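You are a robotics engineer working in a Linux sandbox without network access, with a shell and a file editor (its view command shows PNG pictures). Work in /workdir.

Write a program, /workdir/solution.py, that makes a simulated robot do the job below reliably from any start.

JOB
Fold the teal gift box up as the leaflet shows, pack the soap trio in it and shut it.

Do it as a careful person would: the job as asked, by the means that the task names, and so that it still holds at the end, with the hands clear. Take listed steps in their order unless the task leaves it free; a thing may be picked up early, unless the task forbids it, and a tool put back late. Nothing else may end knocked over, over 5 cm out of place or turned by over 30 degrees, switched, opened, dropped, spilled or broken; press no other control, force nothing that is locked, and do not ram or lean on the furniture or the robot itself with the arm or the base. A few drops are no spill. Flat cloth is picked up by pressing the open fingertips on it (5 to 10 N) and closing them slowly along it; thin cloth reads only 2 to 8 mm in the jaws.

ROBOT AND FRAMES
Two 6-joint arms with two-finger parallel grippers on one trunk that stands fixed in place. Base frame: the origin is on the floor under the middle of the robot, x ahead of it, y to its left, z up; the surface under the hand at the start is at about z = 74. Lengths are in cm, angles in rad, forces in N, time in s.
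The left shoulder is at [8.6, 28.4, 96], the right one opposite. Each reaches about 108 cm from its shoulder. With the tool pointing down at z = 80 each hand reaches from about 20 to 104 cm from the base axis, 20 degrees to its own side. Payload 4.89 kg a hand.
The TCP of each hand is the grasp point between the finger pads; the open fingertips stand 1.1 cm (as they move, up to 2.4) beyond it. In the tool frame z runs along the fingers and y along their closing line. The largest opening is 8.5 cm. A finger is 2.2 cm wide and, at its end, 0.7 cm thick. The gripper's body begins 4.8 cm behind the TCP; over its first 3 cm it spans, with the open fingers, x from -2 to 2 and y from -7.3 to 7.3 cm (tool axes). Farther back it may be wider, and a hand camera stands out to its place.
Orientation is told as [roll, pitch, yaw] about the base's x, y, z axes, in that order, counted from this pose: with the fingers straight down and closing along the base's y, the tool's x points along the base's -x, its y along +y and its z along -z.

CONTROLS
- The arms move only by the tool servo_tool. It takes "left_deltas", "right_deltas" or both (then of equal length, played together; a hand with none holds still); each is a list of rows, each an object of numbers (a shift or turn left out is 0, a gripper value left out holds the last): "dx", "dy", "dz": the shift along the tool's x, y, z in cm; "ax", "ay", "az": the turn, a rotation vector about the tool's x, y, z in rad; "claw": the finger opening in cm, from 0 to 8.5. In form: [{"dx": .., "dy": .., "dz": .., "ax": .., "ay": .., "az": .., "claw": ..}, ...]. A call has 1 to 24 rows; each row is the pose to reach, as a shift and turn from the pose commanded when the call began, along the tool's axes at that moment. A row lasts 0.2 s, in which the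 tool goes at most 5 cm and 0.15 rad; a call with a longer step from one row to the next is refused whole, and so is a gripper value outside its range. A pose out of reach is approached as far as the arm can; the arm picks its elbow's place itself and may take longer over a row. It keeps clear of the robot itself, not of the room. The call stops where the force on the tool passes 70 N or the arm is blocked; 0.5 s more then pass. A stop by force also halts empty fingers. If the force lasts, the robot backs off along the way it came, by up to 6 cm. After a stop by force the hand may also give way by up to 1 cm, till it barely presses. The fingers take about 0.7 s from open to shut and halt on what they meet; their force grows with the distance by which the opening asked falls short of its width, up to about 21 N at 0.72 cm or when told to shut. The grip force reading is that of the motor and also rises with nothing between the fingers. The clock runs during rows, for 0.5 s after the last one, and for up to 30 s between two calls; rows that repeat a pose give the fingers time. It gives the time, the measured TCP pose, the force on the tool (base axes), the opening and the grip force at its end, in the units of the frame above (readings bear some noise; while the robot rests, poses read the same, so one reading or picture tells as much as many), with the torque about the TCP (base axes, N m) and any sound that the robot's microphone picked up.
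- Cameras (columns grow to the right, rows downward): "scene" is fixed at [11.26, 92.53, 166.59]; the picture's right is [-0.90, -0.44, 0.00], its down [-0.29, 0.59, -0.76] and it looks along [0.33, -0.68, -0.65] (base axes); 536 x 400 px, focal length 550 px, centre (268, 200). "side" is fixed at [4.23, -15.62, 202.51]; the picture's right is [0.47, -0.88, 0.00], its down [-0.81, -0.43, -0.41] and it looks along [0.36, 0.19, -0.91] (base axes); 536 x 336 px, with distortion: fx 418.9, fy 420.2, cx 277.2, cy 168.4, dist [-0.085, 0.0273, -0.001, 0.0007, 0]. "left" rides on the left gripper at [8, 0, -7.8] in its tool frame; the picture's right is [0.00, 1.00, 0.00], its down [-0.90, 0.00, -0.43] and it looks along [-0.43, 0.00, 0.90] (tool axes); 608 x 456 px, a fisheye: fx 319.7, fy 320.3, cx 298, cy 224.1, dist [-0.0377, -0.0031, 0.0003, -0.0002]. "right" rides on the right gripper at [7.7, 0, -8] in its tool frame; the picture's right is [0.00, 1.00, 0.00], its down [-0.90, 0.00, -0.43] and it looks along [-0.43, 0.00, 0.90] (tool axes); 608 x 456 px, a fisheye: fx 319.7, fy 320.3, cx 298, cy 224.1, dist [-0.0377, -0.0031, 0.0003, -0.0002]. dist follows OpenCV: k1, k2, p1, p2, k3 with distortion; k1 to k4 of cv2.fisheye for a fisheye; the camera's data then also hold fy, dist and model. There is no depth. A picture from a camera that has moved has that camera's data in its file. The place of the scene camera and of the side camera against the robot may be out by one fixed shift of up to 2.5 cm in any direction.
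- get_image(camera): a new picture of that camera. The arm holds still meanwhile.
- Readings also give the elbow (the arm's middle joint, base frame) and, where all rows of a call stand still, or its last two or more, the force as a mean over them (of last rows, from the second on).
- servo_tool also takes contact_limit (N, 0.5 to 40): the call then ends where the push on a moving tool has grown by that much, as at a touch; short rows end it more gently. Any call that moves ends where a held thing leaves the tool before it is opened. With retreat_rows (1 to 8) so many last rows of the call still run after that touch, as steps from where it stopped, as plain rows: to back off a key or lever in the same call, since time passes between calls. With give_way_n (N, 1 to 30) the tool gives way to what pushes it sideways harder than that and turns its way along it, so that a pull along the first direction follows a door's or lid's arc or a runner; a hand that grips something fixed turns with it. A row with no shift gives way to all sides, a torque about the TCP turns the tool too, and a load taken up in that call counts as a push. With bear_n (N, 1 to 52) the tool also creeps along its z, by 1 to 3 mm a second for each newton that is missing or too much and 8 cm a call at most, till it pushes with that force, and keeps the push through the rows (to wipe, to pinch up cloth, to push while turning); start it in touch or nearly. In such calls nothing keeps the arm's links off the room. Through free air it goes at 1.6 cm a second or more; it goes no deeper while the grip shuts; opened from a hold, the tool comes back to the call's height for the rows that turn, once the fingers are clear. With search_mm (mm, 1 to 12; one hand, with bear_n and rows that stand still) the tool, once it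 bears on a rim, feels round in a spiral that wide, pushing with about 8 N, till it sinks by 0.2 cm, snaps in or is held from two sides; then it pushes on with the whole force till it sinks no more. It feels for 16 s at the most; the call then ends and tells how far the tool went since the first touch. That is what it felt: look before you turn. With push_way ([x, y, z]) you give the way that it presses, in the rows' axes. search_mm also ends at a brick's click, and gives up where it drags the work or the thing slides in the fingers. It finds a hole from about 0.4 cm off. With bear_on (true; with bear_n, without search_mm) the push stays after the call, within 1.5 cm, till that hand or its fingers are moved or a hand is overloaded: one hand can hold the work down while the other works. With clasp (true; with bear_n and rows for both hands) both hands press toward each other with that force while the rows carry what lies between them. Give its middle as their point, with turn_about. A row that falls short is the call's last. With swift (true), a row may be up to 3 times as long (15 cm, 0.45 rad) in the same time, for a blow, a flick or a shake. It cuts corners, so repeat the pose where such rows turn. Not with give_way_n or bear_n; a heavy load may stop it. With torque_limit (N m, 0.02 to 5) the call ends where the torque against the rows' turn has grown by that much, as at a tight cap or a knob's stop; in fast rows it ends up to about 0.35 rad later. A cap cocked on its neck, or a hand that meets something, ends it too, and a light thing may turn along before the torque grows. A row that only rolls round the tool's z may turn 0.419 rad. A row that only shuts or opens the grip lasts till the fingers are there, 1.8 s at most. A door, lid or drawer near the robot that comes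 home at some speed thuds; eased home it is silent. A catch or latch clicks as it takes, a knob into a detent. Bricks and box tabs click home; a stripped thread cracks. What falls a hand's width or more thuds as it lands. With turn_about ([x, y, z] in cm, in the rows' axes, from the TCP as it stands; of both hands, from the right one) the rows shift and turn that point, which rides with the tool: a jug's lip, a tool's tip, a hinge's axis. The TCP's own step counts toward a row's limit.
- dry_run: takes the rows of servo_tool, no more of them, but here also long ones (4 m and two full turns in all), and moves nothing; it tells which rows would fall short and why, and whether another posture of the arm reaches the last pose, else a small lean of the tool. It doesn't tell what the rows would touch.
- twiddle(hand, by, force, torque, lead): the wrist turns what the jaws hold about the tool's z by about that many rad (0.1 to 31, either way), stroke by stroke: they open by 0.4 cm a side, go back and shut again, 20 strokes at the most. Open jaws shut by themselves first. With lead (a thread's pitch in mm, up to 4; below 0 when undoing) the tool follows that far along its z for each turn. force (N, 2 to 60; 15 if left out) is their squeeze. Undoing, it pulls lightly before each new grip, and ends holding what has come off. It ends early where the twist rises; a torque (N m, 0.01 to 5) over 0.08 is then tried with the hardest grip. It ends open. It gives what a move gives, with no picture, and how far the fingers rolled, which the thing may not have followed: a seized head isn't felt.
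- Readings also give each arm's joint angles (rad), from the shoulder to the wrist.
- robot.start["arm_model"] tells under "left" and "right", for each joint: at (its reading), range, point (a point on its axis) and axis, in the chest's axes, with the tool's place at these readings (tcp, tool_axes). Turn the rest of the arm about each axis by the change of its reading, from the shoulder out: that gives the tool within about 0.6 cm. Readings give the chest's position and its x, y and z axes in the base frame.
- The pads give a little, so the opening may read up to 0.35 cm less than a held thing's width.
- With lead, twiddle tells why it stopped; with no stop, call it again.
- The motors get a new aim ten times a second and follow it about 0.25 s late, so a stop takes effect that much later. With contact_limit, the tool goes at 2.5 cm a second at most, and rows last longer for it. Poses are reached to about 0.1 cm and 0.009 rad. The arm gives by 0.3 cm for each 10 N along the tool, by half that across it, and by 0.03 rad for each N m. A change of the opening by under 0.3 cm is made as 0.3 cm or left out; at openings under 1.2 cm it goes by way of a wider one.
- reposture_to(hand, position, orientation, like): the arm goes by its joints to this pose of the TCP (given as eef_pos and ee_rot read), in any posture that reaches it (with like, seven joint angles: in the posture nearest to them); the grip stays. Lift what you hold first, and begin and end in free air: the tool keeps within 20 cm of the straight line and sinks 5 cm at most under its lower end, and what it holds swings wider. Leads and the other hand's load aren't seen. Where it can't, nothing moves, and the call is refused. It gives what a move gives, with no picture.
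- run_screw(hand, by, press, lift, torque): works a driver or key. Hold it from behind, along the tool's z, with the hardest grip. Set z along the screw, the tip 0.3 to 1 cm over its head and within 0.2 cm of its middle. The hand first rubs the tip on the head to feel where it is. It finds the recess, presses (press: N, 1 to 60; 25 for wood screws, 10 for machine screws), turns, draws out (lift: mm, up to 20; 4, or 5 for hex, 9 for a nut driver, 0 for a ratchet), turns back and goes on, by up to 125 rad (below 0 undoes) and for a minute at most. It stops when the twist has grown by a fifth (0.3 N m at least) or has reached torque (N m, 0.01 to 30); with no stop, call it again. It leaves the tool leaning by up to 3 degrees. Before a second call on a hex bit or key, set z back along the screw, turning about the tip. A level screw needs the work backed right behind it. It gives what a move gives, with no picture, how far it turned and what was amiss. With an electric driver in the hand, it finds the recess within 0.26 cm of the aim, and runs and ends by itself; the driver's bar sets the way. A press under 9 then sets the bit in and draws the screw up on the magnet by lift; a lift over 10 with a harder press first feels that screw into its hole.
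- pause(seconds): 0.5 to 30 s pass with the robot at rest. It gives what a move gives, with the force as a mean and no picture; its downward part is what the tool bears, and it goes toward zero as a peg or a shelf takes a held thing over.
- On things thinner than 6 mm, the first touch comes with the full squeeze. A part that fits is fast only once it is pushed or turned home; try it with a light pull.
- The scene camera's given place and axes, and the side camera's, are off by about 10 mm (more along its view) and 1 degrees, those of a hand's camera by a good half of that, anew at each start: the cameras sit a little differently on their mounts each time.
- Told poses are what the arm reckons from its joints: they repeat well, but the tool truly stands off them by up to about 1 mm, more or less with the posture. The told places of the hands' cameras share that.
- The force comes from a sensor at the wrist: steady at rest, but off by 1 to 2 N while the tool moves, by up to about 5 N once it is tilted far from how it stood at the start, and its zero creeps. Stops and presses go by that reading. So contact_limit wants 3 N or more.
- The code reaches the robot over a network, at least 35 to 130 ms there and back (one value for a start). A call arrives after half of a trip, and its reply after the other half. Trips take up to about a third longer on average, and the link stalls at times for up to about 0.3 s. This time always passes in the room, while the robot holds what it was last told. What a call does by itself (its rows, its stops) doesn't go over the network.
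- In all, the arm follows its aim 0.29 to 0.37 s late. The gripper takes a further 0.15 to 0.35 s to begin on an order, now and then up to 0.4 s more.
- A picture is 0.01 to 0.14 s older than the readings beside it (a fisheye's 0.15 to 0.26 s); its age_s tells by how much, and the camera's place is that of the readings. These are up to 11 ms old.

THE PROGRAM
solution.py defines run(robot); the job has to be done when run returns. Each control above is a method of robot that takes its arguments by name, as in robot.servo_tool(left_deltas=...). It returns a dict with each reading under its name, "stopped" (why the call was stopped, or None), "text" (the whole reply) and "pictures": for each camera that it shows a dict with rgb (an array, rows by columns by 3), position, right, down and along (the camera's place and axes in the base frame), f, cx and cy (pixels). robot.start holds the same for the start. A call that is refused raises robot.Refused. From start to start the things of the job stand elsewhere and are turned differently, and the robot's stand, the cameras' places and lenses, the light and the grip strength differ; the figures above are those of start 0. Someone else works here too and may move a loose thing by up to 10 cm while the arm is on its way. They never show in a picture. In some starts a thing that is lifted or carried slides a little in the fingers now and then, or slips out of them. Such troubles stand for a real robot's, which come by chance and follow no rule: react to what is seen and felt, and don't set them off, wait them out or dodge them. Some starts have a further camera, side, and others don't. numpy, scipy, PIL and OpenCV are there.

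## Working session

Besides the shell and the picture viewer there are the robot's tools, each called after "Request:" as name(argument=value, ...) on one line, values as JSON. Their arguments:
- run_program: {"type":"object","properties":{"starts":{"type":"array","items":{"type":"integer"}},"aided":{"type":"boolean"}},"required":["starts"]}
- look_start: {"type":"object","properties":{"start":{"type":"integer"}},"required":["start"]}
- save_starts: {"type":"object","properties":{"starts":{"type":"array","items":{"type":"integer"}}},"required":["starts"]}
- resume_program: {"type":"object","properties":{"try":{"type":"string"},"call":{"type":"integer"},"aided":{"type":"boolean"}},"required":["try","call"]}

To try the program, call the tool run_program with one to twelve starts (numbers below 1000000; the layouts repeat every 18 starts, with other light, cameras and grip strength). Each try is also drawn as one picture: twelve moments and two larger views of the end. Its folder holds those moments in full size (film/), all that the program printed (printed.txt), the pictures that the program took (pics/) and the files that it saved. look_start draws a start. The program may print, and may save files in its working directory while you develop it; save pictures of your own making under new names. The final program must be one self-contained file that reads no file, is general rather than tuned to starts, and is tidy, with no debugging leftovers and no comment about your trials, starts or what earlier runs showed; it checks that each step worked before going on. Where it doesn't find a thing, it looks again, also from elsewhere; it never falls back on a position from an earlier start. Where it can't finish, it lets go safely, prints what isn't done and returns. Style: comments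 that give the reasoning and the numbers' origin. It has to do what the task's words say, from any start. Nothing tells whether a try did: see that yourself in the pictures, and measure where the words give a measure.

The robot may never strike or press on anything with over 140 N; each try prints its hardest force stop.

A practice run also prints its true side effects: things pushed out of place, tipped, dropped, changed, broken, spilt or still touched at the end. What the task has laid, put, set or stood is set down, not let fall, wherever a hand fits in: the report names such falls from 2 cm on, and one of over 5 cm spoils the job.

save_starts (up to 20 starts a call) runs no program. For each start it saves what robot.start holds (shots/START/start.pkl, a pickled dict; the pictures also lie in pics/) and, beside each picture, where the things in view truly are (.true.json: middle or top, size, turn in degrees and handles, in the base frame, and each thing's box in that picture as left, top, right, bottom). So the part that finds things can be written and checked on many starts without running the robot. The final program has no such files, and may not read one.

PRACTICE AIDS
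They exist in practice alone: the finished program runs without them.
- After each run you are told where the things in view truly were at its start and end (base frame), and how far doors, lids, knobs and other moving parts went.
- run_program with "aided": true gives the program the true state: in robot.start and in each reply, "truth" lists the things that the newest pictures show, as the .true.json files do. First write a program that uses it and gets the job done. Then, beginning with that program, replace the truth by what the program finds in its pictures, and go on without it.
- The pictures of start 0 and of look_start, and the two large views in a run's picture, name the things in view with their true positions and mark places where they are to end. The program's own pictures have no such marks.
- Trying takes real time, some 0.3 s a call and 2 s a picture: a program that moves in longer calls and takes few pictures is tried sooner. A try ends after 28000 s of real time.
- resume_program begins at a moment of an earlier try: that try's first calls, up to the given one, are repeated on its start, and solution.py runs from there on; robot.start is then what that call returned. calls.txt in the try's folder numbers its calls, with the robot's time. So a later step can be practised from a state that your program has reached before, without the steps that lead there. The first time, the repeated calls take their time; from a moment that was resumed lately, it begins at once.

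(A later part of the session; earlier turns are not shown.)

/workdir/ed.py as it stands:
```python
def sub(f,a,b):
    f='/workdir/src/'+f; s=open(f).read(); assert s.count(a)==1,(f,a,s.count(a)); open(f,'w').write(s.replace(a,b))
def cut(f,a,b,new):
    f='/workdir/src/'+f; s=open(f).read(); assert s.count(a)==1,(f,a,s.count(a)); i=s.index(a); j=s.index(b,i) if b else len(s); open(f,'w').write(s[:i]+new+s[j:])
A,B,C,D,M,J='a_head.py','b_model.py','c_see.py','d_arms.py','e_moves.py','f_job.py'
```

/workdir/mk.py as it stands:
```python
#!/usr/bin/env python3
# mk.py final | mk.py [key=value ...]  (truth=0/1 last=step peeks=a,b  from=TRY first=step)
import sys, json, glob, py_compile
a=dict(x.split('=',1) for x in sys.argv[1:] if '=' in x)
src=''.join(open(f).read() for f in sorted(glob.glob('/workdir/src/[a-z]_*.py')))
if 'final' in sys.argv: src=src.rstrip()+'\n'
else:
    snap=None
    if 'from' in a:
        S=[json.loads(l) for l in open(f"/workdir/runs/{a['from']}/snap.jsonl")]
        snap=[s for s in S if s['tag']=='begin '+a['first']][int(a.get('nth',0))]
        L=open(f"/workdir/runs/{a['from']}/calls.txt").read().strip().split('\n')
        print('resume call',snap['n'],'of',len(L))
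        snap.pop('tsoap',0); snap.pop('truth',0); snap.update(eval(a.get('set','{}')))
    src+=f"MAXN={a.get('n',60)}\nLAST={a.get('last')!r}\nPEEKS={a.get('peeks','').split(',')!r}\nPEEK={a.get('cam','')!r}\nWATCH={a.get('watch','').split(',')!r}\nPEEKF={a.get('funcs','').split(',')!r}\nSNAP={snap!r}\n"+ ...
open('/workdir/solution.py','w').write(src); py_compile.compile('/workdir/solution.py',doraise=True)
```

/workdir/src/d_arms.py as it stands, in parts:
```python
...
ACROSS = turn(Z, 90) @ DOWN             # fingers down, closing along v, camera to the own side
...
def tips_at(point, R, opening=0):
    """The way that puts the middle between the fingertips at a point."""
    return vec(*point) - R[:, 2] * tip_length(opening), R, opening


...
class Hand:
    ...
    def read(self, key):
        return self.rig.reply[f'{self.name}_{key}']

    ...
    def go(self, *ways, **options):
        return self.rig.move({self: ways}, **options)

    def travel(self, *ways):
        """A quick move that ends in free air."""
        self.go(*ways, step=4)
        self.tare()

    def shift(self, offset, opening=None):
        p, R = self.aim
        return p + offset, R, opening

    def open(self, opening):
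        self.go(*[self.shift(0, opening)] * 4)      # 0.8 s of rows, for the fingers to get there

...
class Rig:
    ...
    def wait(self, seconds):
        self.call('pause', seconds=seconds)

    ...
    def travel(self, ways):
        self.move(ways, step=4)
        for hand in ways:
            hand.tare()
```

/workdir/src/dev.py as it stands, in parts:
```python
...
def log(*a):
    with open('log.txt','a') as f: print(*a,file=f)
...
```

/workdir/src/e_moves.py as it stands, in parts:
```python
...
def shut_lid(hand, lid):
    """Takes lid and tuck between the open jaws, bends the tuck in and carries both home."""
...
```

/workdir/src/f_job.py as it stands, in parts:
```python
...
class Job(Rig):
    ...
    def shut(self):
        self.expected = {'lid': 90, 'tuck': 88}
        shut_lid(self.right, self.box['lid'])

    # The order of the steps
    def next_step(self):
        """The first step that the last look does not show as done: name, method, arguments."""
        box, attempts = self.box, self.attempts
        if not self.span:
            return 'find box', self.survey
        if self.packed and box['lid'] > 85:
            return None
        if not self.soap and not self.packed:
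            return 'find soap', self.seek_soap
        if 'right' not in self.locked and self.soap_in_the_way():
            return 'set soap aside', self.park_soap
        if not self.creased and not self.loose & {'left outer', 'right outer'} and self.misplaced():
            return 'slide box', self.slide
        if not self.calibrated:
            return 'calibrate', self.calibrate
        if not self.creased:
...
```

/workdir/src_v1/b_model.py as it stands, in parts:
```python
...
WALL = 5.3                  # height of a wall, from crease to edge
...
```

```bash
cd /workdir; cat > pk.sh <<'E'
#!/bin/bash
# join peek lines to their calls
awk '/^         /{printf "  ||%s",$0;next}{printf "\n%s",$0}' runs/$1/log.txt | sed -E 's/  +/ /g; s/stopped in row ([0-9]+) \([a-z]+ hand\): the ([a-z]+ [a-z]+)[^|]*/<\2> /; s/[a-z_]+:([0-9]+)/\1/' | cut -c1-170
E
chmod +x pk.sh; ./pk.sh 061_start7 | grep -E "\|\||SEEN|TRUTH|====|!!!"
```

```text
==== right side wall
 [7] 834 r p=[24. -0.06 13.99] F=[-0.6 -0.2 0.2] w=0.0 || Lo=0 Lt=-0 Li=0 Ri=0
 [18] 851 r p=[ 8.54 -1.43 10.41] F=[ 0.5 -0.7 2.1] w=0.0 || Lo=0 Lt=-0 Ro=78 Rt=13 Ri=56
 [21] 853 r p=[13.78 -1.12 14.14] F=[0.4 0.5 0.4] w=6.99 || Lo=0 Lt=-0 Ro=36 Rt=1 Ri=27
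 [24] 857 r p=[14.44 -1.21 2.67] F=[1.9 1.5 3.6] w=2.26 || Lo=0 Lt=-0 Ro=0 Rt=14 Ri=71
 [27] 859 r p=[14.09 -1.19 2.63] F=[10.3 1. 4.2] w=2.33 || Lo=0 Lt=-0 Ro=-0 Rt=15 Ri=75
 [30] 859 r p=[13.8 -1.22 2.7 ] F=[11.2 -0.5 4.7] w=2.33 || Lo=0 Lt=-0 Ro=0 Rt=26 Ri=69
 [33] 859 r p=[13.38 -1.21 2.74] F=[14.5 -0.8 4.8] w=2.37 || Lo=0 Lt=-0 Ro=-0 Rt=50 Ri=55
 [36] 859 r p=[13.64 -1.2 3.06] F=[12.2 -1.4 12.9] w=0.3 || Lo=0 Lt=-0 Ro=-0 Rt=108 Ri=-4
 [39] 859 r p=[13.62 -1.2 3.05] F=[10.9 -3.1 13.9] w=0.3 || Lo=0 Lt=-0 Ro=-0 Rt=111 Ri=-7
 [43] 869 r p=[13.18 -1.18 5.52] F=[-1.5 2.1 -0.9] w=0.3 || Lo=0 Lt=-0 Ro=27 Rt=68 Ri=10
 [46] 870 r p=[13.18 -1.21 5.53] F=[-1.3 -0.2 -0.6] w=4.0 || Lo=0 Lt=-0 Ro=20 Rt=66 Ri=10
 [49] 871 r p=[14.01 -1.25 12.72] F=[-0.8 -0.1 -0.6] w=4.0 || Lo=0 Lt=-0 Ro=20 Rt=66 Ri=10
 [52] 877 r p=[21.19 -1.13 6.22] F=[ 0.4 -1. 0.9] w=5.0 || Lo=0 Lt=-0 Ro=20 Rt=66 Ri=10
 [55] 880 r p=[ 8.69 -1.26 7.01] F=[ 2.6 1.2 -0.4] w=5.03 || Lo=0 Lt=-0 Ro=85 Rt=69 Ri=13
 [58] 881 r p=[ 7.94 -1.28 6.57] F=[ 1.2 0.6 -0.2] w=4.55 || Lo=0 Lt=-0 Ro=86 Rt=83 Ri=18
 [61] 881 r p=[ 7.29 -1.28 5.8 ] F=[1. 1.4 0.7] w=4.29 || Lo=0 Lt=-0 Ro=88 Rt=95 Ri=26
 [64] 881 r p=[ 7.73 -1.34 4.31] F=[-0.8 1.3 1. ] w=3.59 || Lo=0 Lt=-0 Ro=89 Rt=98 Ri=46
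 [67] 881 r p=[ 8.15 -1.31 3.96] F=[-1.9 0.8 -1.4] w=2.74 || Lo=0 Lt=-0 Ro=89 Rt=98 Ri=58
 [70] 881 r p=[ 8.54 -1.26 4.08] F=[-5.6 1.7 0.8] w=2.04 || Lo=0 Lt=-0 Ro=89 Rt=88 Ri=76
 [73] 881 r p=[ 9.03 -1.27 4.2 ] F=[-1.1 1.3 6.3] w=0.93 || Lo=0 Lt=-0 Ro=90 Rt=72 Ri=108
 [76] 885 r p=[ 9.02 -1.22 3.8 ] F=[ 2.2 -0.9 25.4] w=0.93 ['heard: click, click'] || Lo=0 Lt=-0 Ro=90 Rt=82 Ri=98
 [79] 886 r p=[ 9.03 -1.22 3.77] F=[-1.4 3.8 -1.1] w=0.93 || Lo=0 Lt=-0 Ro=90 Rt=83 Ri=98
 [82] 887 r p=[ 9.11 -1.39 3.79] F=[-0.2 1.3 -0.7] w=3.03 || Lo=0 Lt=-0 Ro=90 Rt=83 Ri=96
 [85] 888 r p=[ 9.05 -1.38 9.77] F=[-0.1 1. -1.7] w=3.03 || Lo=0 Lt=-0 Ro=90 Rt=83 Ri=96
 [88] 890 r p=[ 8.84 -1.18 9.89] F=[-0.4 -0.3 0.8] w=0.0 || Lo=0 Lt=-0 Ro=90 Rt=83 Ri=96
 [91] 891 r p=[ 8.77 -1.18 8.09] F=[0.2 0.5 0.9] w=0.0 || Lo=0 Lt=-0 Ro=90 Rt=83 Ri=96
 [94] 892 r p=[ 8.69 -1.2 7.91] F=[ 0.1 -4.2 18.7] w=0.0 || Lo=0 Lt=-0 Ro=90 Rt=94 Ri=87
 [97] 893 r p=[ 8.79 -1.22 11.29] F=[ 1.2 0.5 -0.2] w=0.0 || Lo=0 Lt=-0 Ro=90 Rt=94 Ri=87
[106] t=617 SEEN (33.54 -0.29 -88.9) front=89 back=90 Lfe=90 Lbe=91 Rfe=90 Rbe=90 Ro=90 Rt=93 Ri=87 agree 0.93 soap [ 37.72 -29.82 -181.03 0.95]
 TRUTH (33.47 -0.27 -89.1) front=88 back=89 Lfe=88 Lbe=89 Rfe=90 Rbe=90 Ro=90 Rt=94 Ri=87 tilt 0 soap ([37.7, -29.5, 75.4], 180.0) stale ['back', 'front', 'lid']
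==== left side wall
 [113] 834 l p=[23.97 -0.08 13.99] F=[ 1. -1.2 0. ] w=0.0 || Lt=-0 Li=0 Ro=90 Rt=94 Ri=86
 [124] 851 l p=[ 8.62 -1.45 10.34] F=[ 0.1 -1.2 2.8] w=0.0 || Lo=79 Lt=13 Li=54 Ro=90 Rt=94 Ri=86
 [127] 853 l p=[13.86 -1.2 14.17] F=[ 0.2 -0.2 0.8] w=6.99 || Lo=37 Lt=1 Li=26 Ro=90 Rt=94 Ri=86
 [130] 857 l p=[14.34 -1.18 2.69] F=[ 1.6 -0.2 2.9] w=2.29 || Lo=1 Lt=14 Li=72 Ro=90 Rt=94 Ri=86
 [133] 859 l p=[14.1 -1.2 2.65] F=[11.2 -1.4 5.8] w=2.18 || Lo=-0 Lt=21 Li=69 Ro=90 Rt=94 Ri=86
 [136] 859 l p=[13.77 -1.23 2.76] F=[11.9 -2.1 7.2] w=2.15 || Lo=-0 Lt=41 Li=55 Ro=90 Rt=94 Ri=86
 [139] 859 l p=[13.21 -1.2 2.81] F=[11.6 0.9 7.1] w=2.15 || Lo=-0 Lt=69 Li=50 Ro=90 Rt=94 Ri=86
 [142] 859 l p=[13.67 -1.21 2.94] F=[15.2 0.7 9.1] w=0.52 || Lo=-0 Lt=98 Li=11 Ro=90 Rt=94 Ri=86
 [145] 859 l p=[13.66 -1.21 2.94] F=[14.6 0.3 8.3] w=0.52 || Lo=-0 Lt=101 Li=8 Ro=90 Rt=94 Ri=86
 [149] 869 l p=[13.19 -1.21 5.52] F=[ 1.6 -1.4 -2.5] w=0.3 || Lo=29 Lt=64 Li=12 Ro=90 Rt=94 Ri=86
 [152] 870 l p=[13.1 -1.19 5.52] F=[ 0.3 -0.6 -2.3] w=4.0 || Lo=21 Lt=62 Li=13 Ro=90 Rt=94 Ri=86
 [155] 871 l p=[13.96 -1.23 12.71] F=[-0.8 -0.6 -1.2] w=4.0 || Lo=21 Lt=62 Li=13 Ro=90 Rt=94 Ri=86
 [158] 877 l p=[21.3 -1.14 7.29] F=[-0.6 1.8 1.3] w=5.0 || Lo=21 Lt=62 Li=13 Ro=90 Rt=94 Ri=86
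 [161] 880 l p=[ 8.68 -1.2 6.96] F=[ 2.3 0.6 -0.6] w=5.03 || Lo=85 Lt=63 Li=22 Ro=90 Rt=94 Ri=86
 [164] 881 l p=[ 7.91 -1.18 6.52] F=[ 2.7 0.3 -0.9] w=4.77 || Lo=85 Lt=76 Li=27 Ro=90 Rt=94 Ri=86
 [167] 881 l p=[ 7.26 -1.2 5.74] F=[ 1.9 -1.1 -0.8] w=4.48 || Lo=87 Lt=88 Li=33 Ro=90 Rt=94 Ri=86
 [170] 881 l p=[ 7.71 -1.19 4.25] F=[-0.4 -1.6 -0.5] w=3.59 || Lo=89 Lt=98 Li=45 Ro=90 Rt=94 Ri=86
 [173] 881 l p=[ 8.16 -1.22 3.93] F=[-0.3 -1.6 0.4] w=2.74 || Lo=89 Lt=98 Li=58 Ro=90 Rt=94 Ri=86
 [176] 881 l p=[ 8.56 -1.19 4.06] F=[-1.1 0.5 1.4] w=1.92 || Lo=89 Lt=83 Li=83 Ro=90 Rt=94 Ri=86
 [179] 881 l p=[ 9. -1.17 4.12] F=[ 0. -0.5 4.4] w=0.93 || Lo=90 Lt=74 Li=106 Ro=90 Rt=95 Ri=86
 [182] 885 l p=[ 8.96 -1.16 3.75] F=[ 4.4 -3.9 25. ] w=0.93 ['heard: click, click'] || Lo=90 Lt=81 Li=99 Ro=90 Rt=95 Ri=86
 [185] 886 l p=[ 8.97 -1.15 3.73] F=[0.5 0.2 0. ] w=0.93 || Lo=90 Lt=82 Li=99 Ro=90 Rt=95 Ri=86
 [188] 887 l p=[ 8.97 -1.18 3.75] F=[ 0.9 -1.1 -0.1] w=3.03 || Lo=90 Lt=82 Li=98 Ro=90 Rt=95 Ri=86
 [191] 888 l p=[ 8.97 -1.18 9.7 ] F=[ 0.9 -1.3 -1.8] w=3.03 || Lo=90 Lt=82 Li=98 Ro=90 Rt=95 Ri=86
 [194] 890 l p=[ 8.79 -1.12 9.88] F=[ 0.5 -0.6 -0.1] w=0.0 || Lo=90 Lt=82 Li=98 Ro=90 Rt=95 Ri=86
 [197] 891 l p=[ 8.76 -1.24 8.13] F=[0.4 0.8 1.3] w=0.0 || Lo=90 Lt=82 Li=98 Ro=90 Rt=95 Ri=86
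 [200] 892 l p=[ 8.68 -1.19 7.91] F=[-0.3 -0.8 18.3] w=0.0 || Lo=90 Lt=91 Li=89 Ro=90 Rt=95 Ri=86
 [203] 893 l p=[ 8.79 -1.26 11.31] F=[-0.8 0.4 0.6] w=0.0 || Lo=90 Lt=91 Li=88 Ro=90 Rt=95 Ri=86
[212] t=716 SEEN (33.63 0.10 -89.0) front=90 back=90 Lfe=90 Lbe=90 Lo=90 Lt=93 Li=87 Rfe=90 Rbe=90 Ro=90 Rt=93 Ri=87 agree 0.92 soap [ 37.66 -29.82 -180.83 0.95]
 TRUTH (33.53 0.17 -89.1) front=89 back=89 Lfe=90 Lbe=90 Lo=90 Lt=91 Li=88 Rfe=90 Rbe=90 Ro=90 Rt=95 Ri=86 tilt 0 soap ([37.7, -29.5, 75.4], 180.0) stale ['lid']
```

```bash
cd /workdir && python3 - <<'E'
from ed import *
s=open('src/e_moves.py').read()
s+='''

def press_lid(hand):
    """Presses home a lid whose tuck flap is already within the front wall."""
    hand.travel(tips_at((8, -3, 17), ACROSS), tips_at((0, -3, 13), ACROSS))
    hand.go(tips_at((0, -3, WALL - 0.2), ACROSS), step=0.4, contact_limit=15)
    hand.rig.wait(6)
    hand.go(hand.shift(2 * Z), step=0.5)
    hand.travel(hand.shift(8 * Z))
'''
open('src/e_moves.py','w').write(s)
sub(J,"""        shut_lid(self.right, self.box['lid'])
""","""        if self.box['lid'] > 65:
            press_lid(self.right)
        else:
            shut_lid(self.right, self.box['lid'])
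""")
sub(J,"""        if self.packed and box['lid'] > 85:
            return None
""","""        if self.packed and box['lid'] > 65:
            return None if box['lid'] > 86 else ('shut lid', self.shut)
""")
E
cat > sm.py <<'E'
#!/usr/bin/env python3
# sm.py RUNNUMBER : one line per step where something is notable
import sys,glob,re,json
for d in sorted(glob.glob(f'/workdir/runs/{sys.argv[1]}_*'),key=lambda d:int(d.split('start')[-1])):
    try: T=open(d+'/log.txt').read()
    except: print(d,'no log'); continue
    o=[]; worst=1
    for part in T.split('==== ')[1:]:
        name=part.split('\n')[0]; n=''
        k=len(re.findall(r'scoop:\d+ .*\n.*scoop:\d+ . p=\[[^\]]* 2\.[789]\d? *\]',part))
        if k>1: n+=f' scoop x{k}'
        for m in re.findall(r'!!!! (.*)',part): n+=' !'+m[8:70]
        F=[(sum(float(x)**2 for x in f.split())**.5,w) for w,f in re.findall(r'\] (\w+:\d+) . p=\[.*?\] F=\[(.*?)\]',part) if not w.startswith(('pin:','hold_wall'))]
        if F and max(F)[0]>33: n+=f' F{max(F)[0]:.0f}@{max(F)[1]}'
        seen=re.findall(r'SEEN +(.*) agree (\S+)',part)
        if seen:
            st=dict(re.findall(r'(\w+)=(-?\d+)',seen[-1][0])); ag=float(seen[-1][1]); worst=min(worst,ag)
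            if ag<0.85: n+=f' agree {ag}'
            key={'front wall':['front'],'raise tuck flap':['tuck'],'back wall':['back'],'right ears':['Rfe','Rbe'],'left ears':['Lfe','Lbe','front','back'],'square walls':['front','back'],'open lid':['lid'],'tuck flap':['lid','tuck'],'right wing':['Rw'],'left wing':['Lw','lid','tuck'],'shut lid':['lid']}.get(name,[])
            n=(' '+'/'.join(st.get(q,'0') for q in key) if key else '')+n
        if 'side wall' in name: n+=' '+str(part.count('click'))+'c'+('' if len(re.findall('close_side_wall',part))<19 else ' extra')
        o.append(''.join(w[:2] if i else w[:5] for i,w in enumerate(name.split()))+n)
    print(d.split('/')[-1],'|',', '.join(o),'\n')
E
chmod +x sm.py; ./sm.py 060; ./mk.py
```

```text
060_start1 | findbo, setsoas, slidebo, calib, frontwa 88, raisetufl 63, backwa 87, rightea 87/90, leftea 88/92/84/81, squarwa 88/90, rightsiwa 2c, leftsiwa agree 0.83 2c, openli -22 agree 0.8, packso, packso !'the right arm fell short of its pose') 

060_start6 | findbo, setsoas, findso, slidebo, slidebo, slidebo, calib, frontwa 90 scoop x2, slidebo, raisetufl 63, backwa 88, slidebo, rightea 89/88, leftea 92/88/85/83, squarwa 91/91, rightsiwa 2c, leftsiwa agree 0.79 2c, openli -21 agree 0.78, packso agree 0.75, tuckfl -21/-5 !'the right arm fell short of its pose') agree 0.77, tuckfl -20/-5 !'the right arm fell short of its pose') agree 0.79, tuckfl -20/-5 !'the right arm fell short of its pose') agree 0.78, tuckfl -19/-7 !'the right arm fell short of its pose') agree 0.77, tuckfl -20/-5 !'the right arm fell short of its pose') agree 0.76, tuckfl -20/-5 !'the right arm fell short of its pose') agree 0.78 

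060_start7 | findbo, setsoas, findso, slidebo, slidebo, slidebo, slidebo, slidebo, slidebo, slidebo, calib, slidebo !'stopped in row 2 (left hand): the force on the tool passed it, frontwa 90, raisetufl 63 scoop x2, backwa 89, rightea 89/86, leftea 91/90/87/80, squarwa 86/92, rightsiwa agree 0.84 0c extra, rightsiwa 0c extra, leftsiwa !'the fingers did not get astride the side wall') 0c, leftsiwa !'the fingers did not get astride the side wall') 0c, leftsiwa !'the fingers did not get astride the side wall') 0c, leftsiwa !'the fingers did not get astride the side wall') 0c, leftsiwa !'the fingers did not get astride the side wall') 0c, leftsiwa !'the fingers did not get astride the side wall') 0c 

060_start11 | findbo, setsoas, slidebo, slidebo, calib, frontwa 90 scoop x2, raisetufl 63, backwa 90, rightea 89/89, leftea 90/90/86/84, squarwa 86/94, rightsiwa 2c, leftsiwa agree 0.79 2c, openli -20 agree 0.8, packso agree 0.8, tuckfl -5/67 agree 0.8, rightwi 99 agree 0.71, leftwi 100/-14/68 agree 0.75, shutli 97 agree 0.8 
```

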